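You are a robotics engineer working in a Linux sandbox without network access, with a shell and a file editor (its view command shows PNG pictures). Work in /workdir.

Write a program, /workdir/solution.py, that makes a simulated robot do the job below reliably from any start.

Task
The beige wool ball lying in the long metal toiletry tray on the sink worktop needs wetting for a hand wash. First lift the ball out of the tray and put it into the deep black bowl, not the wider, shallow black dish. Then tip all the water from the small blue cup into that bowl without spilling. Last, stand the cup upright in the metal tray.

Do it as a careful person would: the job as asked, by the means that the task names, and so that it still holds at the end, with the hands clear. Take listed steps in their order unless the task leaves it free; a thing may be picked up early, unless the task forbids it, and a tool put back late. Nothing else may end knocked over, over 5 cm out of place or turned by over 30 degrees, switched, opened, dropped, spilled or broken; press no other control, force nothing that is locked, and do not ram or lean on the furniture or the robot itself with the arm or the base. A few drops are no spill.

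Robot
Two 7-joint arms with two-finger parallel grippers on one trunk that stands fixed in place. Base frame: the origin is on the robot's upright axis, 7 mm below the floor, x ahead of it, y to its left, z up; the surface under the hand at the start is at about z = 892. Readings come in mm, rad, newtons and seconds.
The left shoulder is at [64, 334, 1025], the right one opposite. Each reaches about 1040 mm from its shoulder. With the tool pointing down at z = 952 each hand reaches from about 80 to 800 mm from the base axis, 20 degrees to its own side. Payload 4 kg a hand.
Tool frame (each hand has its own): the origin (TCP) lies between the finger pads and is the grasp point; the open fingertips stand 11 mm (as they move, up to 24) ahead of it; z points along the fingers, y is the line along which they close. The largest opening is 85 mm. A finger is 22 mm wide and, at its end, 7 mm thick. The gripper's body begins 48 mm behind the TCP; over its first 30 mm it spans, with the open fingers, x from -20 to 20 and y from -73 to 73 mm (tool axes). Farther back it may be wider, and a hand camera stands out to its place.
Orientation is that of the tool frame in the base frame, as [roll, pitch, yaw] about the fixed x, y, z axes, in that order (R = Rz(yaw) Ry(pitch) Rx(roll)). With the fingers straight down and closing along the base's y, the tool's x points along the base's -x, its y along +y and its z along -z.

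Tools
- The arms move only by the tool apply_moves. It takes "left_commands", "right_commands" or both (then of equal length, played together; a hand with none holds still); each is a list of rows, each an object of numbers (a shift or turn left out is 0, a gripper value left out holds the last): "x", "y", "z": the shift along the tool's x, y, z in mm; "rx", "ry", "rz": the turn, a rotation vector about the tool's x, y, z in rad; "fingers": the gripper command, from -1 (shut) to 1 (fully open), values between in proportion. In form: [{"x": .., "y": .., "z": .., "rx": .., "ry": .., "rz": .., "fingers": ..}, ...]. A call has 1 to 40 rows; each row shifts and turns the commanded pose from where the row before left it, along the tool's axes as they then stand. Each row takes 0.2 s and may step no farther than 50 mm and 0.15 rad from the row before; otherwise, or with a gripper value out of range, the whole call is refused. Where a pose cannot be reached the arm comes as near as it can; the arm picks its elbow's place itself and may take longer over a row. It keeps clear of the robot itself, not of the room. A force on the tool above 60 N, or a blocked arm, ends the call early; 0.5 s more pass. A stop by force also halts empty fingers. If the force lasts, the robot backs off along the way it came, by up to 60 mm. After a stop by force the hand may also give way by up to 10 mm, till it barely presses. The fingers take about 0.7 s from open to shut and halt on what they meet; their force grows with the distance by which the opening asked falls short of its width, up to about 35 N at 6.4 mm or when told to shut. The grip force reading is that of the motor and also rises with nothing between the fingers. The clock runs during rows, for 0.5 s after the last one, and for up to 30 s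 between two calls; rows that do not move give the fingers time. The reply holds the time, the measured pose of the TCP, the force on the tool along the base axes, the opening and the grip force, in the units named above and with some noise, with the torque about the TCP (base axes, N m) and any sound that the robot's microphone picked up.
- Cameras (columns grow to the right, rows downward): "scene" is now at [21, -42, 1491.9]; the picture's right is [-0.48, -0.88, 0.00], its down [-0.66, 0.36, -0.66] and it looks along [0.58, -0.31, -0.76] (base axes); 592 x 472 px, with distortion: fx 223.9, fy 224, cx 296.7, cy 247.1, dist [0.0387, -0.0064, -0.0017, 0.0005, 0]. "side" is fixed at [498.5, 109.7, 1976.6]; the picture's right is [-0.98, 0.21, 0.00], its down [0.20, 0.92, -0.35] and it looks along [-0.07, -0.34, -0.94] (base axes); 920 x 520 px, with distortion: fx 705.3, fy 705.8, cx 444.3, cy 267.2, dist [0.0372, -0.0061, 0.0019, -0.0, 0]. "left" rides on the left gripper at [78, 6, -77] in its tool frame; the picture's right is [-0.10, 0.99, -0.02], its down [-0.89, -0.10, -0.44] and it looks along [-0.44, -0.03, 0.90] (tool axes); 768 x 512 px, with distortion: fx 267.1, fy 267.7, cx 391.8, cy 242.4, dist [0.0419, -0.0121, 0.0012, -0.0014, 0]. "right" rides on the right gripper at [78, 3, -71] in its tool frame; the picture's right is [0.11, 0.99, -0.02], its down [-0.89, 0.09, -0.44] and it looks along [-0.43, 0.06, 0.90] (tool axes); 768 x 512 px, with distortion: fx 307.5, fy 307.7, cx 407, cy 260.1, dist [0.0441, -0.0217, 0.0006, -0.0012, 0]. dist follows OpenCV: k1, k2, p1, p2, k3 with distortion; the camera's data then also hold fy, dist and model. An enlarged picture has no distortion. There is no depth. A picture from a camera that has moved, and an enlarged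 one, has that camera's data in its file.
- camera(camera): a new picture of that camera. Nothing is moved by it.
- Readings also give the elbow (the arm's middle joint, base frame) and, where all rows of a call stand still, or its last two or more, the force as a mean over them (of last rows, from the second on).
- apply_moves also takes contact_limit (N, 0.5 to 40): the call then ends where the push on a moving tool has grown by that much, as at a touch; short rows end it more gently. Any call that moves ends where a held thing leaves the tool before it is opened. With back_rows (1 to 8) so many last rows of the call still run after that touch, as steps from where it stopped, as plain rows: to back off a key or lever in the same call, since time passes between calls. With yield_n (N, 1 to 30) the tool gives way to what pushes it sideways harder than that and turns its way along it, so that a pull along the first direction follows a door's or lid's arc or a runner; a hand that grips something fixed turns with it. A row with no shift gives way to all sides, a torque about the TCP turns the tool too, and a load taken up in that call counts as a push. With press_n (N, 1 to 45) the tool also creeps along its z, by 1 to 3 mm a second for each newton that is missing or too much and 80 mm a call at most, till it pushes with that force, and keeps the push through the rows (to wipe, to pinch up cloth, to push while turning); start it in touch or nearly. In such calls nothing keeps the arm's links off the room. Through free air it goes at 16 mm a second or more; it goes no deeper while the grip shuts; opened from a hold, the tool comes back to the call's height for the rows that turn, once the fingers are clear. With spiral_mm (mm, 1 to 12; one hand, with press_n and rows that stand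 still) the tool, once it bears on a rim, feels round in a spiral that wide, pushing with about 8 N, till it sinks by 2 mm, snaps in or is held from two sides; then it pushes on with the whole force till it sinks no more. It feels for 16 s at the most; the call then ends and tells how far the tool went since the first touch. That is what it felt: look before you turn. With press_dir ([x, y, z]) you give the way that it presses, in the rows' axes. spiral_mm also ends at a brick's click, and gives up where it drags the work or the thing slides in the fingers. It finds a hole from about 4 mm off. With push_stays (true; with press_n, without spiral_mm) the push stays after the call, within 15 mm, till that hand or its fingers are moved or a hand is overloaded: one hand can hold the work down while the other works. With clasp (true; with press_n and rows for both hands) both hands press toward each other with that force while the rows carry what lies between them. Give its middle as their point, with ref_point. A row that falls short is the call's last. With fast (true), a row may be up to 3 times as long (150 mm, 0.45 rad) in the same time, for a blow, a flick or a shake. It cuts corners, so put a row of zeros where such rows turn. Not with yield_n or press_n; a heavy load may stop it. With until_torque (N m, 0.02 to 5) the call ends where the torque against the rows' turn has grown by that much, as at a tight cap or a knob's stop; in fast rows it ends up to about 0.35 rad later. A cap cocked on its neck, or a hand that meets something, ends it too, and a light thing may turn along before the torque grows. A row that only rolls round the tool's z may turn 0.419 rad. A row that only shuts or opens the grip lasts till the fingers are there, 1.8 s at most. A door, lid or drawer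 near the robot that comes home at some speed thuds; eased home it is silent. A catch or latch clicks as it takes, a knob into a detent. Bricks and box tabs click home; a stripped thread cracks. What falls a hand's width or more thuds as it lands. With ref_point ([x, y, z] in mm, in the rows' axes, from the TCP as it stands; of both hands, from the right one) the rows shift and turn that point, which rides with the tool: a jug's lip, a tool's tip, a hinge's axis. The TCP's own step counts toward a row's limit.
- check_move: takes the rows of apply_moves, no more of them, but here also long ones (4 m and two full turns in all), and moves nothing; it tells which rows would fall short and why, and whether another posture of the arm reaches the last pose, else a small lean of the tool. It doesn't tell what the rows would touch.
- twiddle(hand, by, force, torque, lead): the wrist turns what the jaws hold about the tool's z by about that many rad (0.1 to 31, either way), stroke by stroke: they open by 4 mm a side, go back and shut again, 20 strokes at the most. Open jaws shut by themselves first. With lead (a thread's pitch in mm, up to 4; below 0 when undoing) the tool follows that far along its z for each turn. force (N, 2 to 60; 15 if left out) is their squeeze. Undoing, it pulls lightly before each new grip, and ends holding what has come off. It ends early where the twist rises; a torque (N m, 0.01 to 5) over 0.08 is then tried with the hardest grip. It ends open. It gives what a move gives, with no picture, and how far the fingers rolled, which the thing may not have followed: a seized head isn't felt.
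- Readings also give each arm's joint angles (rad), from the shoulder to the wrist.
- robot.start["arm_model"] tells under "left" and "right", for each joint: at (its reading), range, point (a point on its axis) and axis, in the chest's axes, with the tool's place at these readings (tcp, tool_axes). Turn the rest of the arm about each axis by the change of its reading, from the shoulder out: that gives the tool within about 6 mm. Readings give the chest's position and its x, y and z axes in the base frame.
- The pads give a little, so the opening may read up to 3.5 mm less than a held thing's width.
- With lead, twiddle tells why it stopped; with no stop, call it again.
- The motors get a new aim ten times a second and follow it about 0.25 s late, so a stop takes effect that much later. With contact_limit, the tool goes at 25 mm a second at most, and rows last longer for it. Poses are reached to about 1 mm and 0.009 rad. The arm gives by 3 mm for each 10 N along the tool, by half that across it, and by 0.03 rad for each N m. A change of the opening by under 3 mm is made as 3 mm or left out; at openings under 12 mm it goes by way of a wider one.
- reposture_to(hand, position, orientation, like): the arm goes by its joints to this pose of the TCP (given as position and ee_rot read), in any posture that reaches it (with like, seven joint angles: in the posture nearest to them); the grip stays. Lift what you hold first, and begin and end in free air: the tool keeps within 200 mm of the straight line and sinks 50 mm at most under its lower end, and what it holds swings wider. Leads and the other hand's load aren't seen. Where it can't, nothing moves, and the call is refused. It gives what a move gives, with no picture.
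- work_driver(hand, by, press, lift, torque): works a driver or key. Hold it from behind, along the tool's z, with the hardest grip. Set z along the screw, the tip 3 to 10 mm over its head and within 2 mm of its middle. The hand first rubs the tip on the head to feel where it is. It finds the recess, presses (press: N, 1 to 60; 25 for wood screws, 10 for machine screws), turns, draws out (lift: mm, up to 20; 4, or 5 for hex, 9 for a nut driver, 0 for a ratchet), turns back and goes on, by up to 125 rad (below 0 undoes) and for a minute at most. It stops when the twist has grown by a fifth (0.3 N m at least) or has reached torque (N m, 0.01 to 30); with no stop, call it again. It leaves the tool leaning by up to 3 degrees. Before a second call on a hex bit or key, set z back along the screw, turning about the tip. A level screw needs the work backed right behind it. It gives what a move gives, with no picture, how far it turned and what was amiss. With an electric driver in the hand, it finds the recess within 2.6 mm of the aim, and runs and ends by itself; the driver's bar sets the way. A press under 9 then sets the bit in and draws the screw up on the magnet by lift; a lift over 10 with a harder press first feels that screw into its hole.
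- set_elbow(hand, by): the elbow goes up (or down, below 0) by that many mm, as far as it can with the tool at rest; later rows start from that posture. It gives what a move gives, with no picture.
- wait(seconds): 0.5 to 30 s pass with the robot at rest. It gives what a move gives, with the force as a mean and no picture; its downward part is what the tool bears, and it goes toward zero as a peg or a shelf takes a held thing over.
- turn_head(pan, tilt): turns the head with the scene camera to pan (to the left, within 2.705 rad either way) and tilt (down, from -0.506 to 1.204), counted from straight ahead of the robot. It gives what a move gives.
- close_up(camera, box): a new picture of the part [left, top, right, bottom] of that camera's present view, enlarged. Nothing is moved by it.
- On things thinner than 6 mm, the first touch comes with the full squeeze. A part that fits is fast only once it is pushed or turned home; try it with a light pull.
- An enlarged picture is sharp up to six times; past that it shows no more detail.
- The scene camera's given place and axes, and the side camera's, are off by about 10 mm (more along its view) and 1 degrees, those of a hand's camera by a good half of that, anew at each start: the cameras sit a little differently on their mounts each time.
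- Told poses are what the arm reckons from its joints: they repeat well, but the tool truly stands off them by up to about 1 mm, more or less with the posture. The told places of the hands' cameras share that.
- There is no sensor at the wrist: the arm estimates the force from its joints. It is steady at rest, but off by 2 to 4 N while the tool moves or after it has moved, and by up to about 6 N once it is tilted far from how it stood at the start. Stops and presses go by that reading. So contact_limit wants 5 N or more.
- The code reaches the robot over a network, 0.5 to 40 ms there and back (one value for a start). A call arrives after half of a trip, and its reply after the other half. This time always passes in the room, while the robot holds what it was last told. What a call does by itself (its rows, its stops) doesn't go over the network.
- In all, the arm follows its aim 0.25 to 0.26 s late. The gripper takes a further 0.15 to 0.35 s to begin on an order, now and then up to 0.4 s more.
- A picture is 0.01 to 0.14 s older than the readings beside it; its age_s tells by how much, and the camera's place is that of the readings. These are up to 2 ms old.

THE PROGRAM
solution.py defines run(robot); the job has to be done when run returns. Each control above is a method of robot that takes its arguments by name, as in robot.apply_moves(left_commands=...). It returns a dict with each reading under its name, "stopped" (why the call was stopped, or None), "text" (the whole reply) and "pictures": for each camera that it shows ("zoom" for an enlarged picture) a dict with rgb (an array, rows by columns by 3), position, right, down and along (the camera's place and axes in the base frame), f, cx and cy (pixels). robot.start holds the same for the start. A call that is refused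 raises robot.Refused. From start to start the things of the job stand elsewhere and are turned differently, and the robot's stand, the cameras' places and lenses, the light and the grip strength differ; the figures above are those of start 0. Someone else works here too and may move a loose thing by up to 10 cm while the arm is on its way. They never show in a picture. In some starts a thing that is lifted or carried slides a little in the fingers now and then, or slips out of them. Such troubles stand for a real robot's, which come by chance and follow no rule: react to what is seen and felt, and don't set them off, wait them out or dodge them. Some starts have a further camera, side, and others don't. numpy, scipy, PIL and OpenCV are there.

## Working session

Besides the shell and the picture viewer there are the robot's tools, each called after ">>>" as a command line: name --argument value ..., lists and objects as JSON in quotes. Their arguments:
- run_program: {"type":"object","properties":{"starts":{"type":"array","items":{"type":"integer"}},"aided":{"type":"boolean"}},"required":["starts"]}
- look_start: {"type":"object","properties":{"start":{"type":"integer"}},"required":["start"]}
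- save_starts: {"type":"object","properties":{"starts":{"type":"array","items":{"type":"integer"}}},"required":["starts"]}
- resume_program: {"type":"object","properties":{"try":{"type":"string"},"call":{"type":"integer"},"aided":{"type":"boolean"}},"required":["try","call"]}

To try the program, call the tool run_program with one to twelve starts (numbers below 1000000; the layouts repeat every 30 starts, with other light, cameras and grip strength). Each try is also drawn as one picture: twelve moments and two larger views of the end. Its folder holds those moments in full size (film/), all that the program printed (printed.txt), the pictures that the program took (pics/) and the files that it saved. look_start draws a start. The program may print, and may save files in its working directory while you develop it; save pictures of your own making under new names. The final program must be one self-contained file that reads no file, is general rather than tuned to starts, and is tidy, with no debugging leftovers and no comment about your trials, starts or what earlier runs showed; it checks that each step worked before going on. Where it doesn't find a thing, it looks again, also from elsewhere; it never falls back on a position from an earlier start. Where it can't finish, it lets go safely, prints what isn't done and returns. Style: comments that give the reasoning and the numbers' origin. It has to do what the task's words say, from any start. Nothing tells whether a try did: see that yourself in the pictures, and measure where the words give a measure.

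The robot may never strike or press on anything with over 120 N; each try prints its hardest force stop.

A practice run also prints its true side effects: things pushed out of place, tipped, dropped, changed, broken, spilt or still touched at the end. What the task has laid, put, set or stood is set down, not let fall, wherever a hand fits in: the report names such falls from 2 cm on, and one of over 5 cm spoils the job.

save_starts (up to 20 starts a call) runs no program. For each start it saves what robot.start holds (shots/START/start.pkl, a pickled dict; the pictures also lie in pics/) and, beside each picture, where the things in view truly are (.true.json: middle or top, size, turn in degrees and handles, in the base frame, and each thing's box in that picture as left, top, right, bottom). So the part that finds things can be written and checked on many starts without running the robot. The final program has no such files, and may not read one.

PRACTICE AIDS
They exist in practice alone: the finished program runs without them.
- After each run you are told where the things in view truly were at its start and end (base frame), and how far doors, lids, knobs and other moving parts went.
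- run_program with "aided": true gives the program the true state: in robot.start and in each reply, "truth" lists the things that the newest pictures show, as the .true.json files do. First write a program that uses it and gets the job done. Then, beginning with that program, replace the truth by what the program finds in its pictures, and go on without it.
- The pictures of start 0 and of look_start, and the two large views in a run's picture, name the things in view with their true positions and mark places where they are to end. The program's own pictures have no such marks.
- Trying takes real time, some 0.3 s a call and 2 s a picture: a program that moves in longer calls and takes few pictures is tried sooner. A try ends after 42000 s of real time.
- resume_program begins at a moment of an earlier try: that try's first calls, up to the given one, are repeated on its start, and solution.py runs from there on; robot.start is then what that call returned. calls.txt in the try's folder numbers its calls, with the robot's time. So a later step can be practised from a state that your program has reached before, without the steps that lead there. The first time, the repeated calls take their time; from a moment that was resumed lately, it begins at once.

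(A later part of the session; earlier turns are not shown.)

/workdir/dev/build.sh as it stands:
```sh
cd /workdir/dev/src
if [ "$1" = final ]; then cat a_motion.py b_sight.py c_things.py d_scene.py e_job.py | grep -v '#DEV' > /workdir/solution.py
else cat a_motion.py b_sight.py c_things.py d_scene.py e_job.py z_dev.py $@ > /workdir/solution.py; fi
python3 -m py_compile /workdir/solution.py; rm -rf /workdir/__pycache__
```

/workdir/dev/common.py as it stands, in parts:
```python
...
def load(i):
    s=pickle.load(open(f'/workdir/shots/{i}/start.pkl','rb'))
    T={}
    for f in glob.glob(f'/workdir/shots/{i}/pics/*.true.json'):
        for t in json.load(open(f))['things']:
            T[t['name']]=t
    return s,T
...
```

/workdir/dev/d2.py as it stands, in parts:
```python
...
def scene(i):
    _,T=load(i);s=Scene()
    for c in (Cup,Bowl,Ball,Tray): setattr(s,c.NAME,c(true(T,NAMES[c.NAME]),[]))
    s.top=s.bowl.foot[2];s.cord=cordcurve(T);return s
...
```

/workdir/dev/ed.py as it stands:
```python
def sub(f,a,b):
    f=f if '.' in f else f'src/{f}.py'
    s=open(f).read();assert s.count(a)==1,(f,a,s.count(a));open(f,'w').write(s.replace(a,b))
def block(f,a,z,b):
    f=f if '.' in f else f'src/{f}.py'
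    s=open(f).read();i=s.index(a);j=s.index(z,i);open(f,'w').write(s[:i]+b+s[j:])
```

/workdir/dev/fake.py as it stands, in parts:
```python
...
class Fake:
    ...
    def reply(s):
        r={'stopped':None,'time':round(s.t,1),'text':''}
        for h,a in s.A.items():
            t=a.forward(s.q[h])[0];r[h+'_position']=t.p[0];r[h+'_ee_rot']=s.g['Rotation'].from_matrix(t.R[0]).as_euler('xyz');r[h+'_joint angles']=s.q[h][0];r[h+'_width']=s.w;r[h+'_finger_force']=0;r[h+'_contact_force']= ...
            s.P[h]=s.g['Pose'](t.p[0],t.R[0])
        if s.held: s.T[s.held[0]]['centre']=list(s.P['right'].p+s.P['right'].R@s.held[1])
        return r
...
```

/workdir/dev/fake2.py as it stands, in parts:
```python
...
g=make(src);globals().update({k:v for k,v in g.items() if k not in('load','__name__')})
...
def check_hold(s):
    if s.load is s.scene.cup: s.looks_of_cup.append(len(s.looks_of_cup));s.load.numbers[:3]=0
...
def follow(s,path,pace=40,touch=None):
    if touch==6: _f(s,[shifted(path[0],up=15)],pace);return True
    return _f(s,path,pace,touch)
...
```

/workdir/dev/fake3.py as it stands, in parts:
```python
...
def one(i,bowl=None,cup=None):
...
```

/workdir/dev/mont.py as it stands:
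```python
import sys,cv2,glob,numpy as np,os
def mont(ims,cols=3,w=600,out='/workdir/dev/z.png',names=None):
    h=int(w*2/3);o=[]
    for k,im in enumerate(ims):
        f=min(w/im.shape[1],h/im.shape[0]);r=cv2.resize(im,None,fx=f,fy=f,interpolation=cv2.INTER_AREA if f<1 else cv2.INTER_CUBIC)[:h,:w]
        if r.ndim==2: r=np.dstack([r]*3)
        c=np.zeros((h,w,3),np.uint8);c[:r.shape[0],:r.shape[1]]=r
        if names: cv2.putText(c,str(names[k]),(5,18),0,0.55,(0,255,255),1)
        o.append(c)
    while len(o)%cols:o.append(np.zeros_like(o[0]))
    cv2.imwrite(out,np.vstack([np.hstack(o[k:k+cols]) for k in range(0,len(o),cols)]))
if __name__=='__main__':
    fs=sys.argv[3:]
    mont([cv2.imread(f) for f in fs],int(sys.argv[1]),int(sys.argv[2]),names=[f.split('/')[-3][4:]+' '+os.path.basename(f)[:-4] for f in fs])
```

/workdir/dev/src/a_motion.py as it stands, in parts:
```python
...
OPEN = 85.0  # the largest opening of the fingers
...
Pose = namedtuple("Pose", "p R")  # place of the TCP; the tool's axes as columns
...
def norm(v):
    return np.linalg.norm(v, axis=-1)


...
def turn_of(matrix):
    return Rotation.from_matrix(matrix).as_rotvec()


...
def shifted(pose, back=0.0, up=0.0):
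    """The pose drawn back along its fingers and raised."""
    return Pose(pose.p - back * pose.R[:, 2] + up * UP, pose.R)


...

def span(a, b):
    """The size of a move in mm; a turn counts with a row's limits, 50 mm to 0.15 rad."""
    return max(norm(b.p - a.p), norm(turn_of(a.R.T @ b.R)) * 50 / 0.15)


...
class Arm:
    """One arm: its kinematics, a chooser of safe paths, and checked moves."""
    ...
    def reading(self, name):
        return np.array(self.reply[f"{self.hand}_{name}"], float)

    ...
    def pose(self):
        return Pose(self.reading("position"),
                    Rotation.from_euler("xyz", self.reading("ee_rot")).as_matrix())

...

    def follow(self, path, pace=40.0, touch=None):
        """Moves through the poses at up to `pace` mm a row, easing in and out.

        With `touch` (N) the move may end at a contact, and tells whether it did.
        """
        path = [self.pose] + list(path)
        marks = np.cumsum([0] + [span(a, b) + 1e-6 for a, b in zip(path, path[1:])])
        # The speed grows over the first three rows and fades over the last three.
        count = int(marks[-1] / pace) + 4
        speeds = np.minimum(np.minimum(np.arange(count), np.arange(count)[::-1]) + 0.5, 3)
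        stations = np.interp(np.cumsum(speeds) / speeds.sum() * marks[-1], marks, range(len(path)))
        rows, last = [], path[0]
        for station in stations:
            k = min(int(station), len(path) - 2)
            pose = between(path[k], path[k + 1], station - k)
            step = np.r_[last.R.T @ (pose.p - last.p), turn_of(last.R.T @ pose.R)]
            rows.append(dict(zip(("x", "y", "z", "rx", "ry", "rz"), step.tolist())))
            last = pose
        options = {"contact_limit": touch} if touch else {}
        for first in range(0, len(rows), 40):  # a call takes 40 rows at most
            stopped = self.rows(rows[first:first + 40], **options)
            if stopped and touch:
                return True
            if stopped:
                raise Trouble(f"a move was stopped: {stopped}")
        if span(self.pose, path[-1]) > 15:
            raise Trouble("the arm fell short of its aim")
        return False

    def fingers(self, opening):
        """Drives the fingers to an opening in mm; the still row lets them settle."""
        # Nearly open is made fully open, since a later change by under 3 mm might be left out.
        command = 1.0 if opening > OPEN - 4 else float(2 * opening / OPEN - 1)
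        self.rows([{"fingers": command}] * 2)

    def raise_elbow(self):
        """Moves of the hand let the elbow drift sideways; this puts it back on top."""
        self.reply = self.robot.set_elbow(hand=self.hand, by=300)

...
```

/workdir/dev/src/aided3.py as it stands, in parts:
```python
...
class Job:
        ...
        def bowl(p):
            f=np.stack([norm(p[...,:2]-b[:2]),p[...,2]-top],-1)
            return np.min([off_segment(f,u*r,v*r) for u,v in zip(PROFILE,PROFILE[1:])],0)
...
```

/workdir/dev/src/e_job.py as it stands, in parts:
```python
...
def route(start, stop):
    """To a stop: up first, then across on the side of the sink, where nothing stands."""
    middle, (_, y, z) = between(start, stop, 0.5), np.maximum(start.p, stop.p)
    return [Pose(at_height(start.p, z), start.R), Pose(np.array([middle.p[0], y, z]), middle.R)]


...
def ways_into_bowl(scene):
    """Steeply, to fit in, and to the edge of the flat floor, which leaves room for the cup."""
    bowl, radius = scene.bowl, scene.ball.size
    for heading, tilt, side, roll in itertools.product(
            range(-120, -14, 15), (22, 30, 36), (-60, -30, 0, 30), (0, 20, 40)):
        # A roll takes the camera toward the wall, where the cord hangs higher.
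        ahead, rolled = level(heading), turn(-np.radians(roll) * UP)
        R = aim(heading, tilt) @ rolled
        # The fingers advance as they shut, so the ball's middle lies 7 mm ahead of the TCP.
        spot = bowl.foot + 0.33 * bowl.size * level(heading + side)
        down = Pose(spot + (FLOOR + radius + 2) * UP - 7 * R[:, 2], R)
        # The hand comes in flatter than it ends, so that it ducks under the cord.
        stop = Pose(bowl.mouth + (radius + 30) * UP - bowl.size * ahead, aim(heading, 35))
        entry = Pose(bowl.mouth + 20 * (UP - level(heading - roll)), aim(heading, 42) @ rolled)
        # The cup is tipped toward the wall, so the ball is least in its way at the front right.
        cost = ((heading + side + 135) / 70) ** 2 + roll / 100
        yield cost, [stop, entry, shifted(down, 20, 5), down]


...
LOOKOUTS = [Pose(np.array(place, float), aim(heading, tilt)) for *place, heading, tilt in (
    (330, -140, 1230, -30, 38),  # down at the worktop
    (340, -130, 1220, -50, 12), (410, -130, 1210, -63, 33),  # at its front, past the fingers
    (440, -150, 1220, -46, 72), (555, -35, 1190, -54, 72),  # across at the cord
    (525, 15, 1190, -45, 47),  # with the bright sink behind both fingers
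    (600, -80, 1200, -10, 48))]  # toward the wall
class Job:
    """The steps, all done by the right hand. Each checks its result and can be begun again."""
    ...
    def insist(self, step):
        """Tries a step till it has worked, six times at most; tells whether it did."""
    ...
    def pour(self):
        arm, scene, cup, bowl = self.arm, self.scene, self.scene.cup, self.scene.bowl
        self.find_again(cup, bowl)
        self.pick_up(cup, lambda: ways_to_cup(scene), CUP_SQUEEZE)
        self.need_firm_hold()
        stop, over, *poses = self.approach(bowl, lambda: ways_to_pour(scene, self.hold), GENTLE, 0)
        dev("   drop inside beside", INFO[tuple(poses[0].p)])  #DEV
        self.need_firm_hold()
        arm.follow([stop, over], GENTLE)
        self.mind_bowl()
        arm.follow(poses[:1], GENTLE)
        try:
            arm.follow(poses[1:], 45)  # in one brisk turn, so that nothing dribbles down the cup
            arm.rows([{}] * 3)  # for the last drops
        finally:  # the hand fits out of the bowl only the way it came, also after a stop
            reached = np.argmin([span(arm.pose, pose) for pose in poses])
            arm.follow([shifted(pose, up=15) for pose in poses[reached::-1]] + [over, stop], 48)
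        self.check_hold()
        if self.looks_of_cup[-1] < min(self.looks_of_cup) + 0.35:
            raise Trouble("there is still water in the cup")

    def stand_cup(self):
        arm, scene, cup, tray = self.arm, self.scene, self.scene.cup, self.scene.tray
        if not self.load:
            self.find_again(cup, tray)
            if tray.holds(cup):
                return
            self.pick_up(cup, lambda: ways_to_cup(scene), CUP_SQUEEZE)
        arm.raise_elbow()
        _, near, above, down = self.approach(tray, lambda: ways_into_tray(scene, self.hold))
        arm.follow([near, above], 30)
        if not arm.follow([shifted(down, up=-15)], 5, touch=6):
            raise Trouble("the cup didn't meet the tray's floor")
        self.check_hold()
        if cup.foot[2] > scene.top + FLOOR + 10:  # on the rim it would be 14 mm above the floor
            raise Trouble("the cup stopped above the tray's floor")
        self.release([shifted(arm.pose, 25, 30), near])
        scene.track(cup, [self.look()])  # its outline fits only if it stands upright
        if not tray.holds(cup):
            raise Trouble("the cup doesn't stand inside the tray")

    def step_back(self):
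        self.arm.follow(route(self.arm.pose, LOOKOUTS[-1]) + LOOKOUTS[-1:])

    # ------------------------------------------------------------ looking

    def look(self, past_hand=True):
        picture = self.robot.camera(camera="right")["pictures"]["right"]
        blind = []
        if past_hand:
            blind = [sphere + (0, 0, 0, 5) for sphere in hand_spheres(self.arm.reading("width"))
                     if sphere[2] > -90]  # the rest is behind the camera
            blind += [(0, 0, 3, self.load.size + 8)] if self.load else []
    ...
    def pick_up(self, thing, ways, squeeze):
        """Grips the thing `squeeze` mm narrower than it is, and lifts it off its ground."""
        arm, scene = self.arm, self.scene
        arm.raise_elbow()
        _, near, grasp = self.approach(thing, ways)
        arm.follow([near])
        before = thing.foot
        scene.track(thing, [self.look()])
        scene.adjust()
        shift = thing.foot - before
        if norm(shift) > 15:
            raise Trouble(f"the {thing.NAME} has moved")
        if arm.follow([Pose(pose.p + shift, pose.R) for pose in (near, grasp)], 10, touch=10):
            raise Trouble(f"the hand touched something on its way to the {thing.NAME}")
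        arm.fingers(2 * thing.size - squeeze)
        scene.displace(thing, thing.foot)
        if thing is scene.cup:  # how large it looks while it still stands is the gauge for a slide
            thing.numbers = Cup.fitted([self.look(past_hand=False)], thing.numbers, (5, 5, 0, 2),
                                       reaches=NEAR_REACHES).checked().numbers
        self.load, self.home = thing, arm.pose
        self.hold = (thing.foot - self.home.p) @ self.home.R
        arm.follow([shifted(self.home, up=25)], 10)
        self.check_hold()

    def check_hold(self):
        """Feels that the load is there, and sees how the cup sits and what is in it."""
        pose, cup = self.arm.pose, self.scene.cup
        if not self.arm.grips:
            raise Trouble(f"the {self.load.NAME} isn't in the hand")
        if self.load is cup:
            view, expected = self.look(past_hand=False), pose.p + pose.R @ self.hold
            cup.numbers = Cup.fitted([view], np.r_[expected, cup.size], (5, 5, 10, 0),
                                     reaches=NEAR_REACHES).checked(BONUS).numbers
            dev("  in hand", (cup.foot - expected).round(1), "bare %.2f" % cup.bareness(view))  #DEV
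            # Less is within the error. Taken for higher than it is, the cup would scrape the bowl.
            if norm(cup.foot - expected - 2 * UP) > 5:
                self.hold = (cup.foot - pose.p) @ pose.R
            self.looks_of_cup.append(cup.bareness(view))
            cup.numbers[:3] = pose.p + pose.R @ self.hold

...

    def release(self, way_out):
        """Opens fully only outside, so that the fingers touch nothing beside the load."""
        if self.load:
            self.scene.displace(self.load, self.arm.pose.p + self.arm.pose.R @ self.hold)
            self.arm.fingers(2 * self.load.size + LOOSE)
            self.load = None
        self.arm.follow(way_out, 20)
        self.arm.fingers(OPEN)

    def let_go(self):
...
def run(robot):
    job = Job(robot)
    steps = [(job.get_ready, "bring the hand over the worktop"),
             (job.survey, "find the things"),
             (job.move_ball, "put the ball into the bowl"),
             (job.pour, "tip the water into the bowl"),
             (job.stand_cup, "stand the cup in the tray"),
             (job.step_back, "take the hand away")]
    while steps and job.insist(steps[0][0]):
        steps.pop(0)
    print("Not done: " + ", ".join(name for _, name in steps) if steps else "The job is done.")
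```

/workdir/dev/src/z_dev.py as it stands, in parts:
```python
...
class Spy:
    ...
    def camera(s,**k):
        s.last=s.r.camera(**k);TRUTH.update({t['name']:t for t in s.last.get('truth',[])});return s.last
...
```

View /workdir/dev/z.png

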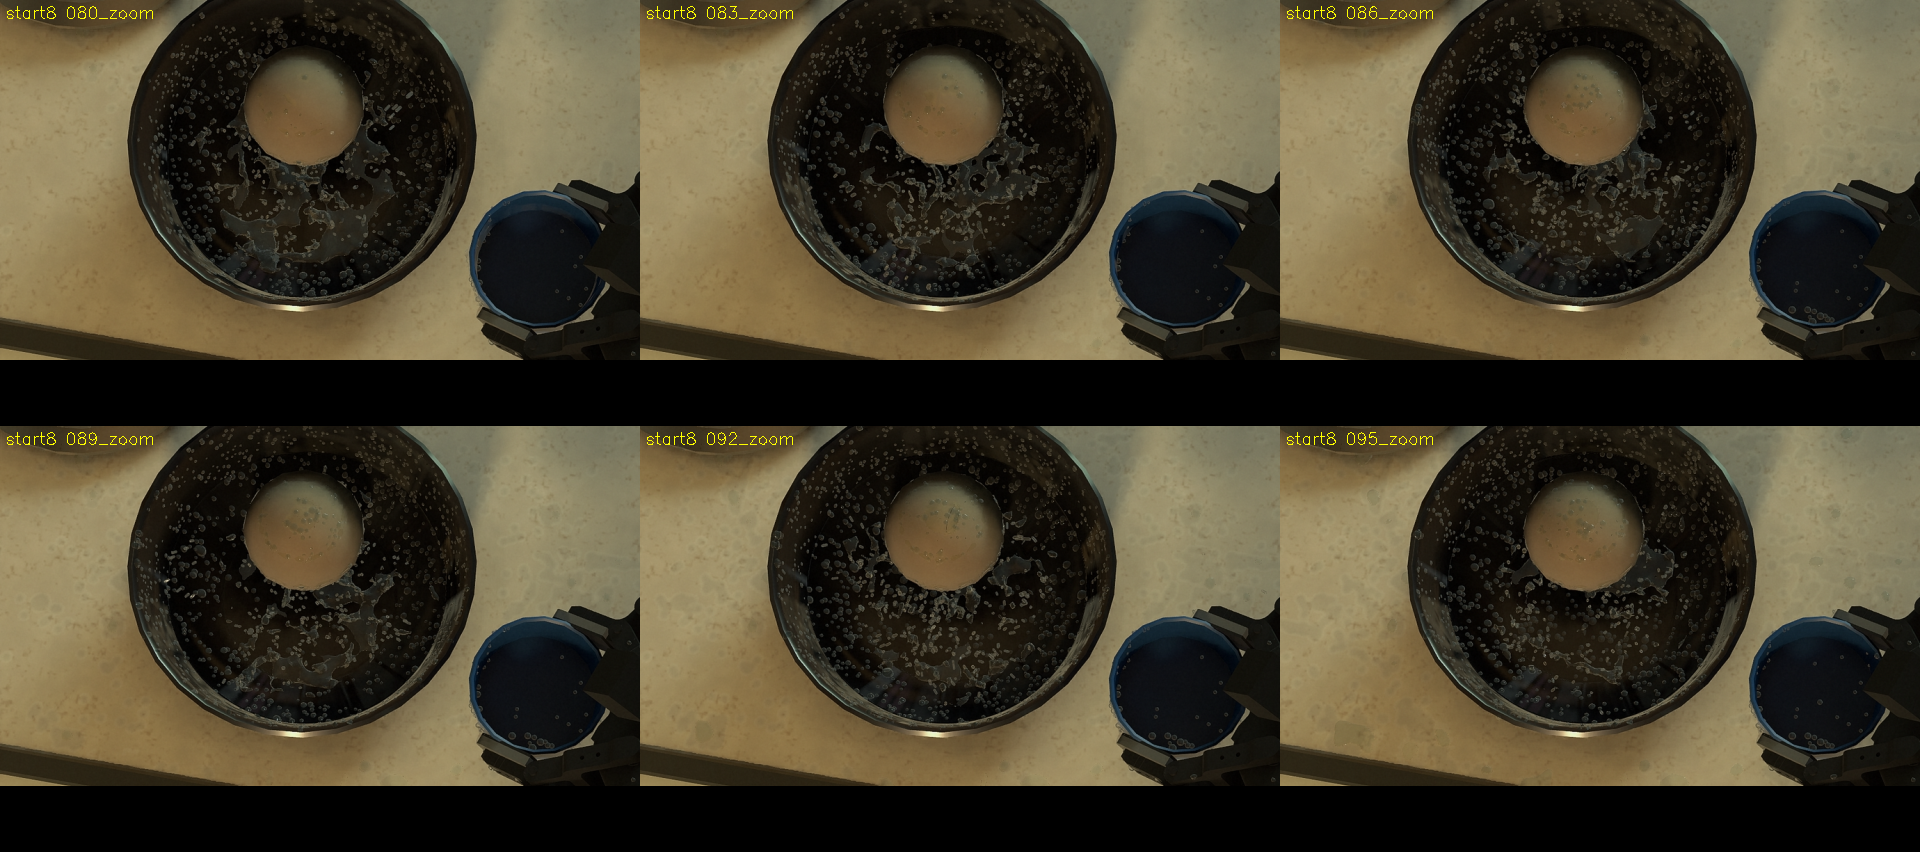

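```bash
cd /workdir/dev; cat fake3.py; cat fake.py | head -70; python3 - <<'E'
import cv2,glob,numpy as np
for run in ('044_start8','045_start8'):
    ims=[cv2.imread(f,0).astype('f4') for f in sorted(glob.glob(f'/workdir/runs/{run}/pics/*zoom.png'))]
    h,w=ims[0].shape;k=w/640
    for name,(x,y) in dict(left=(130,140),right=(473,120),bottom=(290,305),ground=(80,310)).items():
        x,y=int(x*k),int(y*k);o=[]
        for im in ims:
            a,b=[cv2.GaussianBlur(i,(0,0),1.5)[y-16:y+16,x-16:x+16] for i in (ims[0],im)]
            gy,gx=np.gradient(a);g=gx if name in('left','right') else gy
            o.append(np.linalg.lstsq(np.c_[g.ravel(),a.ravel(),np.ones(a.size)],(b-a).ravel(),rcond=None)[0][0])
        print(run,name,np.round(o,2),(h,w))
E
```

```text
from fake2 import *
import fake2
Scene.seek=lambda s,t,v,reach=0:t
Job.insist=lambda s,step:(step(),True)[1]
def one(i,bowl=None,cup=None):
    R=fake2.R=Fake(g,i);LOG.clear();fake2.OUT=OUT=[];g['print']=lambda *a:0
    for n,p in ((BOWL,bowl),(CUP,cup)):
        if p is not None: R.T[n]['centre'][:2]=p
    try: run(R)
    except Trouble as e:
        import traceback
        st=[f.name for f in traceback.extract_tb(e.__traceback__)]
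        tb=e.__traceback__
        while tb.tb_next: tb=tb.tb_next
        a=tb.tb_frame.f_locals['self'];room,play,miss,_=a.debug
        k=np.argmax(np.minimum(room.min(0),3-miss))
        OUT.append('FAIL '+[n for n in st if n in('move_ball','pour','stand_cup','step_back')][0]+('.pick' if 'pick_up' in st else '')+f' {room[:,k].round()} m{miss[k]:.0f}')
    return OUT
if __name__=='__main__':
    i=int(sys.argv[1]);what=sys.argv[2]
    for x in eval(sys.argv[3]):
        for y in eval(sys.argv[4]):
            o=one(i,**{what:(x,y)})
            print(i,what,x,y,o[-1] if 'FAIL' in o[-1] else ' | '.join([o[1],o[3]] if what=='bowl' else [o[2]]),flush=True)
import sys,copy,time
from common import *
def make(src):
    g={};exec(compile(src,'sol','exec'),g);return g
class Fake:
    fake=True
    class Refused(Exception):pass
    def __init__(s,g,i,shift=None):
        s.g=g;st,s.T=load(i);s.start=st;st['truth']=copy.deepcopy(list(s.T.values()));st['pictures']={c:None for c in ('right','left','scene','side')}
        for n,d in (shift or {}).items(): s.T[n]['centre']=list(np.add(s.T[n]['centre'],d))
        s.A={h:g['Arm'](s,h) for h in ('left','right')};s.q={h:np.array([st[h+'_joint angles']]) for h in s.A};s.P={h:s.A[h].pose for h in s.A};s.w=85.;s.t=0;s.held=None
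    def reply(s):
        r={'stopped':None,'time':round(s.t,1),'text':''}
        for h,a in s.A.items():
            t=a.forward(s.q[h])[0];r[h+'_position']=t.p[0];r[h+'_ee_rot']=s.g['Rotation'].from_matrix(t.R[0]).as_euler('xyz');r[h+'_joint angles']=s.q[h][0];r[h+'_width']=s.w;r[h+'_finger_force']=0;r[h+'_contact_force']=[0,0,0]
            s.P[h]=s.g['Pose'](t.p[0],t.R[0])
        if s.held: s.T[s.held[0]]['centre']=list(s.P['right'].p+s.P['right'].R@s.held[1])
        return r
    def apply_moves(s,left_commands=None,right_commands=None,**k):
        h,rows=('left',left_commands) if left_commands else ('right',right_commands)
        P=s.P[h]
        for r in rows:
            P=s.g['Pose'](P.p+P.R@[r.get(a,0) for a in 'xyz'],P.R@s.g['turn']([r.get('r'+a,0) for a in 'xyz']))
            s.q[h]=s.A[h].inverse(s.q[h],P,3);s.t+=.2
            if 'fingers' in r:
                s.w=(r['fingers']+1)*42.5;s.held=None
                for n in ('wool dryer ball','detergent cup'):
                    rel=P.R.T@(s.T[n]['centre']-P.p)
                    if np.linalg.norm(rel)<20 and s.w<s.T[n]['size'][1]:
                        s.held=(n,rel)
                        if 'cup' in n:s.w=s.T[n]['size'][1]
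        s.t+=.5
        return s.reply()
    def reposture_to(s,hand,position,orientation,like): s.q[hand]=np.array([like]);return s.reply()
    def set_elbow(s,hand,by):
        a=s.A[hand];q=s.q[hand]
        for k in range(8):
            c=a.inverse(q+np.array([[0,0,d,0,0,0,0] for d in (0,-.15,.15)]),s.P[hand],5);i=a.forward(c)[1][:,3,2].argmax();q=c[[i]]
            if i==0:break
        s.q[hand]=q;return s.reply()
    def camera(s,camera): return {'truth':copy.deepcopy(list(s.T.values())),'pictures':{camera:None}}
if __name__=='__main__':
    g=make(open('src/a_motion.py').read()+open('src/aided2.py').read())
    for i in map(int,sys.argv[1:]):
        print('== start',i);t=time.time();g['run'](Fake(g,i));print('cpu %.1f'%(time.time()-t))
044_start8 left [ 0.   -0.02 -0.    0.04  0.04  0.02] (518, 920)
044_start8 right [0.   0.01 0.18 0.18 0.19 0.2 ] (518, 920)
044_start8 bottom [0.   0.05 0.07 0.11 0.13 0.19] (518, 920)
044_start8 ground [0.   0.27 0.29 0.27 0.21 0.3 ] (518, 920)
045_start8 left [0.   0.07 0.08 0.15 0.15 0.12] (518, 920)
045_start8 right [ 0.   -0.02 -0.02 -0.05 -0.06 -0.16] (518, 920)
045_start8 bottom [ 0.   -0.15 -0.09 -0.11 -0.12 -0.13] (518, 920)
045_start8 ground [ 0.    0.18  0.13 -0.35  0.4   0.11] (518, 920)
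```

```bash
cd /workdir/dev; cat fake2.py; cat > f5.py <<'E'
from fake3 import *
_f=Arm.follow
def f(s,path,pace=40.,touch=None):
    p=[s.pose]+list(path);q=s.reading('joint angles');t=s.reply['time']
    r=_f(s,path,pace,touch)
    sys.stdout.write(f"n={len(path)} pace {pace} L={sum(span(a,b) for a,b in zip(p,p[1:])):.0f} shift {sum(norm(a.p-b.p) for a,b in zip(p,p[1:])):.0f} dt {s.reply['time']-t:.1f} dq {(s.reading('joint angles')-q).round(1)}\n");return r
Arm.follow=f
one(int(sys.argv[1]))
E
python3 f5.py 8 | tail -12
```

```text
from fake import *
src=''.join(open(f'src/{n}.py').read() for n in ('a_motion','b_sight','c_things','d_scene','e_job','z_dev'))
g=make(src);globals().update({k:v for k,v in g.items() if k not in('load','__name__')})
A=g['Arm']
class Arm2(A):
    def __init__(s,r,h,reply=None): A.__init__(s,r,h,reply or r.start)
    grips=property(lambda s:bool(s.robot.held))
g['Arm']=Arm2
def true(T,n):
    t=T[n];c=t['centre'];s=t['size'];z=t['foot_top_z'][0]
    if n==BALL: return np.array([c[0],c[1],T[BOWL]['foot_top_z'][0]+3.5,s[0]/2])
    if n==TRAY: return np.array([c[0],c[1],z,s[1],(t['yaw']+90)%180])
    return np.array([c[0],c[1],z,np.mean(s[:2])/2])
def take_in(s,v):
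    for c in (Cup,Bowl,Ball,Tray): setattr(s,c.NAME,c(true(R.T,NAMES[c.NAME]),[]))
    s.top=s.bowl.foot[2];s.cord=cordcurve(R.T)+(0,CE,0)
def track(s,t,v,reach=0): t.numbers=true(R.T,NAMES[t.NAME])
def check_hold(s):
    if s.load is s.scene.cup: s.looks_of_cup.append(len(s.looks_of_cup));s.load.numbers[:3]=0
Scene.take_in=take_in;Scene.track=track;Scene.adjust=lambda s:0;Job.look=lambda *a,**k:None;Job.check_hold=check_hold
Thing.fitted=classmethod(lambda c,v,n,*a,**k:c(n,[]));Thing.checked=lambda s,b=0:s
_f=A.follow
def follow(s,path,pace=40,touch=None):
    if touch==6: _f(s,[shifted(path[0],up=15)],pace);return True
    return _f(s,path,pace,touch)
A.follow=follow

_c=A.choose
def choose(s,options,obs,opening=85):
    p=_c(s,options,obs,opening)
    if len(obs)>1 and len(p) in (5,6,29):
        s.rate([p],obs+[(lambda q:off_line(q,cordcurve(R.T)),1),(lambda q:np.where((np.arange(q.shape[1])>20)&(q[...,0]>150),q[...,2]-R.T[BOWL]['foot_top_z'][0],1e3),1)],opening);r=s.debug[0][:,0]
        OUT.append(f"h{heading_of(p[2].R[:,2]):4.0f} n{LOG[-1].split()[3]:>6} b{r[0]:3.0f} t{r[1]:3.0f} c{r[-2]:3.0f} z{r[-1]:3.0f} p{s.debug[1][0]:.2f}"+(str(INFO[tuple(p[4].p)]) if len(p)>20 else ''))
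    return p
A.choose=choose
CE=float(os.environ.get('CE',0))
if __name__=='__main__':
    for i in map(int,sys.argv[1:]):
        R=Fake(g,i);LOG.clear();OUT=[];g['print']=lambda *a:a[0].startswith('The job') or OUT.append(a[0]);run(R);print('%3d'%i,' | '.join(OUT))
n=1 pace 40.0 L=165 shift 165 dt 2.1 dq [ 0.   0.5  0.1 -0.8  0.1  0.1  0.3]
n=1 pace 40.0 L=154 shift 58 dt 1.9 dq [-0.  -0.1 -0.2 -0.2 -0.2 -0.   0.2]
n=1 pace 40.0 L=204 shift 121 dt 2.3 dq [-0.6 -0.4 -0.2  0.7 -0.1 -0.8  0.4]
n=3 pace 40 L=245 shift 245 dt 2.5 dq [-0.3  0.6 -0.  -0.8 -0.2  0.1  0.4]
n=1 pace 40.0 L=71 shift 71 dt 1.5 dq [-0.   0.   0.   0.2  0.  -0.2 -0.1]
n=2 pace 10 L=62 shift 62 dt 2.5 dq [-0.   0.1 -0.  -0.1 -0.  -0.   0. ]
n=1 pace 10 L=25 shift 25 dt 1.7 dq [-0.  -0.  -0.  -0.1 -0.   0.1  0. ]
n=1 pace 25 L=107 shift 107 dt 2.1 dq [ 0.  -0.1 -0.  -0.  -0.   0.2  0. ]
n=3 pace 40 L=311 shift 311 dt 2.7 dq [ 0.4 -0.2  0.2  0.3 -0.   0.6 -1. ]
n=2 pace 20 L=91 shift 91 dt 2.1 dq [-0.  -0.   0.   0.3  0.1 -0.2 -0. ]
n=1 pace 20 L=55 shift 55 dt 1.7 dq [-0.1 -0.  -0.   0.1 -0.1 -0.2  0. ]
n=1 pace 10 L=24 shift 24 dt 1.7 dq [-0.   0.   0.   0.1  0.  -0.1 -0. ]Traceback (most recent call last):
  File "/workdir/dev/f5.py", line 8, in <module>
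    one(int(sys.argv[1]))
    ~~~^^^^^^^^^^^^^^^^^^
  File "/workdir/dev/fake3.py", line 9, in one
    try: run(R)
         ~~~^^^
  File "sol", line 1131, in run
  File "sol", line 1096, in run
  File "/workdir/dev/fake3.py", line 4, in <lambda>
    Job.insist=lambda s,step:(step(),True)[1]
                              ~~~~^^
  File "sol", line 906, in move_ball
KeyError: 'wool dryer ball'
```

```bash
cd /workdir/dev; sed -i '/self.look(); dev("   down"/d' src/e_job.py; python3 f5.py 8 | tail -11; python3 f5.py 0 | tail -9;  python3 f5.py 13 | tail -9; cat ed.py
```

```text
n=1 pace 10 L=25 shift 25 dt 1.7 dq [-0.  -0.  -0.  -0.  -0.   0.1  0.1]
n=3 pace 15 L=242 shift 171 dt 4.5 dq [-0.1 -0.3  0.   0.   0.2 -0.2  0.5]
n=2 pace 15 L=152 shift 152 dt 3.3 dq [-0.3  0.1  0.2 -0.2  0.1 -0.3  0.2]
n=1 pace 15 L=48 shift 48 dt 1.9 dq [-0.   0.1  0.   0.   0.1 -0.1 -0.1]
n=24 pace 45 L=1108 shift 130 dt 6.1 dq [-0.3  0.  -0.5  0.1  0.4  0.3  2.4]
n=27 pace 48 L=1310 shift 332 dt 6.7 dq [ 0.6 -0.2  0.3  0.1 -0.5  0.1 -2.6]
n=3 pace 40 L=280 shift 280 dt 2.7 dq [-0.4  0.5  0.1 -0.7 -0.2 -0.3  0.5]
n=2 pace 30 L=275 shift 275 dt 3.1 dq [-0.4  0.4 -0.1 -0.6 -0.2 -0.1  0.3]
n=1 pace 5 L=50 shift 50 dt 2.5 dq [ 0.   0.   0.   0.1  0.  -0.1 -0.1]
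n=2 pace 20 L=133 shift 133 dt 2.5 dq [ 0.1 -0.2 -0.   0.  -0.   0.2  0.1]
n=3 pace 40.0 L=307 shift 307 dt 2.7 dq [ 0.2 -0.5 -0.1  0.6  0.   0.1 -0. ]
n=2 pace 15 L=134 shift 134 dt 2.9 dq [-0.3 -0.1  0.1  0.1  0.2 -0.3  0.2]
n=1 pace 15 L=46 shift 46 dt 1.9 dq [-0.   0.1  0.   0.1  0.1 -0.1 -0.1]
n=24 pace 45 L=1108 shift 126 dt 6.1 dq [-0.1  0.1 -0.3 -0.   0.1  0.4  2.6]
n=27 pace 48 L=1291 shift 309 dt 6.5 dq [ 0.4 -0.1  0.1 -0.2 -0.4  0.  -2.7]
n=3 pace 40 L=317 shift 317 dt 2.7 dq [-0.5  0.3  0.1 -0.6  0.2 -0.3  0.6]
n=2 pace 30 L=275 shift 275 dt 3.1 dq [-0.4  0.2  0.1 -0.2  0.1 -0.4  0.1]
n=1 pace 5 L=50 shift 50 dt 2.5 dq [ 0.   0.   0.   0.   0.  -0.  -0.1]
n=2 pace 20 L=133 shift 133 dt 2.5 dq [ 0.1 -0.2 -0.1 -0.  -0.1  0.2  0.1]
n=3 pace 40.0 L=391 shift 374 dt 3.1 dq [ 0.1 -0.5 -0.2  0.1 -0.2  0.   0.5]
n=2 pace 15 L=131 shift 131 dt 2.9 dq [-0.3 -0.   0.2  0.   0.2 -0.3  0.2]
n=1 pace 15 L=46 shift 46 dt 1.9 dq [-0.   0.1  0.   0.1  0.1 -0.1 -0.1]
n=24 pace 45 L=1108 shift 130 dt 6.1 dq [-0.2  0.1 -0.4  0.   0.1  0.4  2.5]
n=27 pace 48 L=1289 shift 311 dt 6.5 dq [ 0.5 -0.1  0.2 -0.1 -0.5 -0.  -2.6]
n=3 pace 40 L=302 shift 302 dt 2.7 dq [-0.4  0.3  0.1 -0.6  0.1 -0.3  0.5]
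n=2 pace 30 L=275 shift 275 dt 3.1 dq [-0.4  0.3  0.  -0.3  0.  -0.3  0.2]
n=1 pace 5 L=50 shift 50 dt 2.7 dq [ 0.   0.1  0.   0.   0.  -0.  -0.1]
n=2 pace 20 L=133 shift 133 dt 2.5 dq [ 0.1 -0.2 -0.1  0.  -0.1  0.2  0.1]
n=3 pace 40.0 L=302 shift 302 dt 2.7 dq [-0.  -0.5 -0.2  0.1 -0.2  0.2  0.5]
def sub(f,a,b):
    f=f if '.' in f else f'src/{f}.py'
    s=open(f).read();assert s.count(a)==1,(f,a,s.count(a));open(f,'w').write(s.replace(a,b))
def block(f,a,z,b):
    f=f if '.' in f else f'src/{f}.py'
    s=open(f).read();i=s.index(a);j=s.index(z,i);open(f,'w').write(s[:i]+b+s[j:])
```

```bash
cd /workdir/dev; cat > wet.py <<'E'
import cv2,glob,numpy as np,sys
from mont import mont
def wet(a,b):
    L=lambda i:np.log(cv2.GaussianBlur(i.astype('f4').mean(2),(0,0),1.5)+8)
    A,B=L(a),L(b);m=(np.minimum(A,B)>np.percentile(A,75)-0.6)&(a[...,2]>a[...,0])&(b[...,2]>b[...,0]);m=cv2.erode(m.astype('u1'),np.ones((13,13)))>0
    d=A-B;d-=np.median(d[m]);return d*m,m
if __name__=='__main__':
    ims=[cv2.imread(f) for f in sorted(glob.glob(f'/workdir/runs/{sys.argv[1]}/pics/*zoom.png'))];o=[]
    for im in ims[1:]:
        d,m=wet(ims[0],im);print('%.4f'%((d>0.03).sum()/m.sum()));o.append(np.clip(128+d*1500,0,255).astype('u1'))
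    mont(o,3,600)
E
python3 wet.py 044_start8; echo; python3 wet.py 045_start8
```

```text
0.0027
0.0023
0.0079
0.0240
0.0273

0.0047
0.0230
0.0333
0.0507
0.0869
```

View /workdir/dev/z.png

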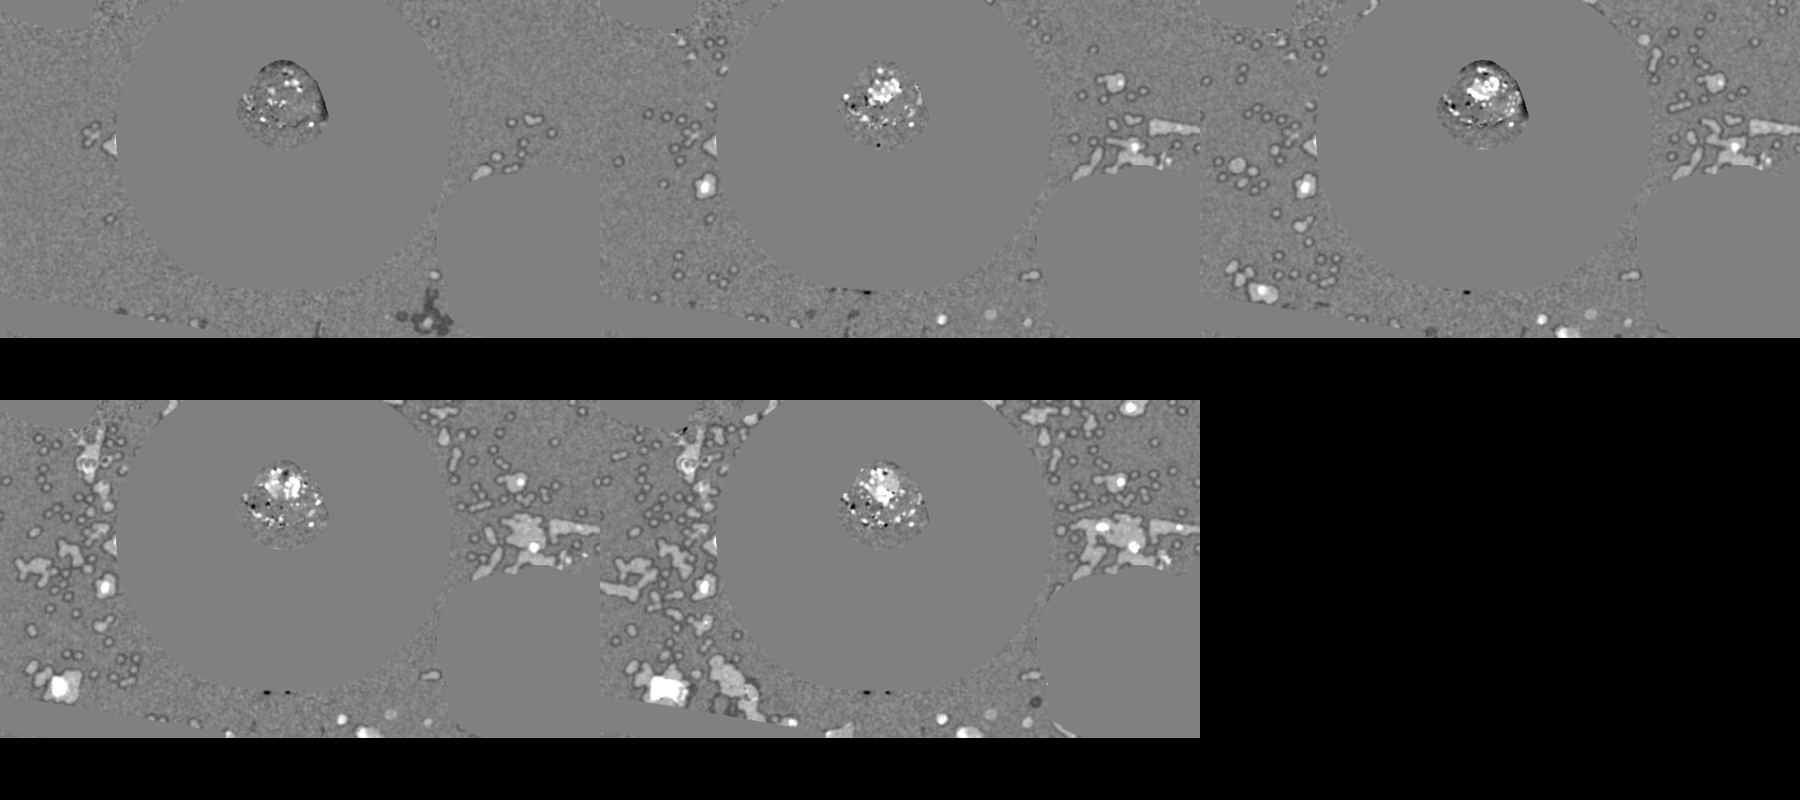

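```bash
cd /workdir/dev; cp -r src src_v2; python3 - <<'E'
from ed import *
sub('a_motion','''def span(a, b):
    """The size of a move in mm; a turn counts with a row's limits, 50 mm to 0.15 rad."""
    return max(norm(b.p - a.p), norm(turn_of(a.R.T @ b.R)) * 50 / 0.15)''','''def span(a, b, spin=1):
    """The size of a move in mm; a turn counts by a row's limits, 50 mm to `spin` * 0.15 rad."""
    return max(norm(b.p - a.p), norm(turn_of(a.R.T @ b.R)) * 50 / (spin * 0.15))''')
sub('a_motion','''def follow(self, path, pace=40.0, touch=None):''','''def follow(self, path, pace=40.0, touch=None, spin=1):''')
sub('a_motion','''        With `touch` (N) the move may end at a contact, and tells whether it did.
''','''        With `touch` (N) the move may end at a contact, and tells whether it did. With `spin`
        (up to 3) it turns so many times as quickly.
''')
sub('a_motion','[span(a, b) + 1e-6','[span(a, b, spin) + 1e-6')
sub('a_motion','''{"contact_limit": touch} if touch else {}''','''{"contact_limit": touch} if touch else {"fast": spin > 1}''')
sub('e_job','''            arm.follow([shifted(pose, up=15) for pose in poses[reached::-1]] + [over, stop], 48)
''','''            back = [shifted(pose, up=15) for pose in poses[reached::-1]]
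            arm.follow(back + [over, stop], 48, spin=2.5)
''')
sub('e_job','arm.follow([near, above], 30)','arm.follow([near, above])')
sub('e_job','self.release([shifted(arm.pose, 25, 30), near])','self.release([shifted(arm.pose, 25, 30), near, *route(near, LOOKOUTS[-1]), LOOKOUTS[-1]], 40)')
block('e_job','    def step_back','    # ------------------------------------------------------------ looking','')
sub('e_job','''             (job.stand_cup, "stand the cup in the tray"),
             (job.step_back, "take the hand away")]''','''             (job.stand_cup, "stand the cup in the tray")]''')
sub('e_job','''        arm.raise_elbow()
        _, near, grasp''','''        arm.raise_elbow()
        arm.fingers(OPEN)
        _, near, grasp''')
sub('e_job','''        if thing is scene.cup:  # how''','''        self.load, self.home = thing, arm.pose
        self.note_hold()
        if thing is scene.cup:  # how''')
sub('e_job','''        self.load, self.home = thing, arm.pose
        self.hold = (thing.foot - self.home.p) @ self.home.R
        arm.follow([shifted(self.home, up=25)], 10)
        self.check_hold()
''','''            self.note_hold()
        arm.follow([shifted(self.home, up=25)], 10)
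        self.check_hold()

    def note_hold(self):
        self.hold = (self.load.foot - self.arm.pose.p) @ self.arm.pose.R
''')
sub('e_job','self.hold = (cup.foot - pose.p) @ pose.R','self.note_hold()')
sub('e_job','''    def release(self, way_out):
        """Opens fully only outside, so that the fingers touch nothing beside the load."""''','''    def release(self, way_out, pace=20):
        """Opens only a little, so that the fingers touch nothing beside the load."""''')
sub('e_job','''        self.arm.follow(way_out, 20)
        self.arm.fingers(OPEN)
''','''        self.arm.follow(way_out, pace)
''')
sub('e_job','spot = bowl.foot + 0.33 * bowl.size','spot = bowl.foot + OFF * bowl.size')
E
cat > src/exp2.py <<'E'


def marks(job,tag):
    robot,arm=job.robot,job.arm;here=arm.pose
    if tag=='before':
        arm.follow([Pose(np.array([330,60,1230.]),here.R)],48);marks.q=arm.reading('joint angles');marks.P=arm.pose
        p=robot.camera(camera='side')['pictures']['side'];v=np.array([p['right'],p['down'],p['along']])@(job.scene.bowl.foot-p['position']);marks.u=v[:2]/v[2]*p['f']+[p['cx'],p['cy']];marks.w=240*p['f']/v[2]
    else: arm.follow([marks.P],48)
    u,w=marks.u,marks.w;h=w*520/920
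    ims=[[robot.close_up(camera='side',box=[int(x) for x in (u[0]+i*w,max(0,u[1]+j*h),u[0]+(i+1)*w,u[1]+(j+1)*h)])['pictures']['zoom']['rgb'][:510,:910,::-1] for i in (-1,0)] for j in (-1,0)]
    cv2.imwrite(tag+'.png',np.vstack([np.hstack(r) for r in ims]))
    if tag=='before': arm.follow([here],48)
def insist2(self,step):
    ok=insist(self,step)
    if 'side' in self.robot.start['pictures']:
        if step.__name__=='move_ball':
            self.arm.follow(route(self.arm.pose,LOOKOUTS[-1])+LOOKOUTS[-1:]);marks(self,'before')
        if step.__name__=='stand_cup': marks(self,'after')
    return ok
Job.insist=insist2
E
echo "OFF=0.05" > src/off.py; bash build.sh exp2.py off.py; sed -i "s/'e_job','z_dev'))/'e_job','z_dev','off'))/; s/def follow(s,path,pace=40,touch=None):/def follow(s,path,pace=40,touch=None,spin=1):/; s/return _f(s,path,pace,touch)/return _f(s,path,pace,touch,spin)/" fake2.py; python3 fake2.py 0 1 2 3 4 5 6 7 8 9 10 13
```

```text
Traceback (most recent call last):
  File "/workdir/dev/fake2.py", line 39, in <module>
    R=Fake(g,i);LOG.clear();OUT=[];g['print']=lambda *a:a[0].startswith('The job') or OUT.append(a[0]);run(R);print('%3d'%i,' | '.join(OUT))
                                                                                                       ~~~^^^
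  File "sol", line 1132, in run
  File "sol", line 1097, in run
  File "sol", line 1125, in insist
  File "sol", line 863, in insist
  File "sol", line 904, in move_ball
  File "sol", line 1009, in mind_bowl
  File "sol", line 686, in seek
  File "sol", line 458, in find
  File "sol", line 446, in scores
  File "sol", line 439, in edges
  File "sol", line 434, in trace
AttributeError: 'NoneType' object has no attribute 'maps'
```

```bash
cd /workdir/dev; sed -i 's/^Scene.take_in=take_in;/Scene.seek=lambda s,t,v,reach=0:t;Scene.take_in=take_in;/' fake2.py; python3 fake2.py 0 1 2 3 4 5 6 7 8 9 10 13
```

```text
  0 h -30 n 58/96 b170 t 46 c146 z123 p0.78 | h -75 n160/288 b  9 t 71 c104 z143 p0.52 | h -70 n  4/12 b 16 t226 c 46 z 77 p0.17 | h -60 n 62/84 b  8 t122 c 64 z 62 p0.26[-10.  29.  25.] | h -40 n  9/13 b 49 t 35 c145 z 81 p0.37
  1 h -30 n 58/96 b206 t 46 c170 z122 p0.78 | h -75 n142/288 b  9 t 71 c  5 z143 p0.46 | h -80 n  9/12 b 58 t144 c 65 z 77 p0.21 | h -75 n 60/84 b  9 t 40 c 17 z 67 p0.27[-11.  28.  23.] | h -40 n  9/13 b 71 t 35 c119 z 81 p0.50
  2 h -20 n 25/96 b 91 t 28 c116 z 90 p0.42 | h -60 n115/288 b 14 t 48 c122 z107 p0.42 | h -50 n  8/12 b 51 t184 c167 z 77 p0.32 | h -45 n 48/84 b 10 t 74 c145 z 82 p0.41[-14.  30.  26.] | h -25 n  7/13 b 43 t 35 c122 z 81 p0.52
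  3 h -20 n 32/96 b183 t 30 c145 z 97 p0.53 | h -90 n110/288 b  7 t 53 c 12 z114 p0.40 | h -60 n  9/12 b 51 t101 c 52 z 77 p0.26 | h -75 n 59/84 b 14 t 52 c 13 z 68 p0.38[-4. 33. 22.] | h -25 n 10/13 b 71 t 35 c103 z 81 p0.37
  4 h -40 n 58/96 b134 t 28 c146 z122 p0.70 | h -75 n152/288 b  9 t 58 c115 z143 p0.60 | h -80 n  9/12 b 47 t183 c145 z 77 p0.25 | h -75 n 60/84 b  8 t 53 c127 z 66 p0.25[-13.  28.  24.] | h -40 n  8/13 b 57 t 35 c145 z 81 p0.28
  5 h -30 n 51/96 b107 t 34 c149 z123 p0.78 | h -75 n140/288 b  8 t 59 c124 z144 p0.51 | h -80 n  9/12 b 32 t157 c111 z 77 p0.25 | h -60 n 60/84 b  8 t 52 c112 z 65 p0.28[-10.  30.  26.] | h -40 n  8/13 b 64 t 37 c145 z 81 p0.42
  6 h   0 n 20/96 b123 t 39 c 97 z 64 p0.43 | h -75 n82/288 b  7 t 48 c  4 z 88 p0.40 | h -50 n  8/12 b 49 t145 c 46 z 77 p0.27 | h -75 n 44/84 b  9 t 70 c 13 z 53 p0.21[ 3. 28. 15.] | h -15 n  6/13 b 71 t 34 c 97 z 59 p0.20
  7 h -20 n 57/96 b107 t 47 c200 z122 p0.86 | h -75 n161/288 b  9 t 71 c117 z142 p0.55 | h -90 n  9/12 b 55 t146 c 96 z 77 p0.28 | h -60 n 60/84 b 16 t 37 c104 z 72 p0.27[-7. 35. 14.] | h -35 n 10/13 b 68 t 35 c191 z 81 p0.45
  8 h -10 n 23/96 b 84 t 26 c100 z 77 p0.49 | h -60 n96/288 b 15 t 42 c130 z 93 p0.26 | h -40 n  8/12 b 49 t194 c105 z 77 p0.23 | h -45 n 48/84 b 10 t 78 c110 z 87 p0.32[-14.  30.  27.] | h -20 n  8/13 b 44 t 35 c 94 z 68 p0.34
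  9 h -20 n 28/96 b 89 t 25 c 80 z 71 p0.64 | h -60 n120/288 b 16 t 36 c 98 z 85 p0.40 | h -50 n  8/12 b 50 t208 c118 z 77 p0.25 | h -45 n 48/84 b 10 t 92 c118 z 94 p0.33[-15.  31.  28.] | h -30 n  8/13 b 43 t 34 c 76 z 64 p0.46
 10 h -40 n 63/96 b177 t 27 c158 z121 p0.71 | h -90 n135/288 b  9 t 59 c 24 z136 p0.46 | h-110 n  7/12 b 35 t116 c 69 z 77 p0.12 | h -75 n 60/84 b  8 t 27 c 31 z 62 p0.15[-12.  27.  24.] | h -40 n  8/13 b 70 t 33 c140 z 81 p0.47
 13 h -20 n 52/96 b138 t 26 c157 z123 p0.87 | h -75 n140/288 b  9 t 49 c 84 z143 p0.48 | h -90 n  8/12 b 23 t155 c 52 z 77 p0.22 | h -45 n 60/84 b  8 t 67 c 61 z 69 p0.27[-13.  28.  24.] | h -30 n 10/13 b 63 t 34 c151 z 81 p0.53
```

```bash
cd /workdir/dev; cat src/off.py; bash build.sh exp2.py off.py; tail -3 ../solution.py
```

```text
OFF=0.05
    return ok
Job.insist=insist2
OFF=0.05
```

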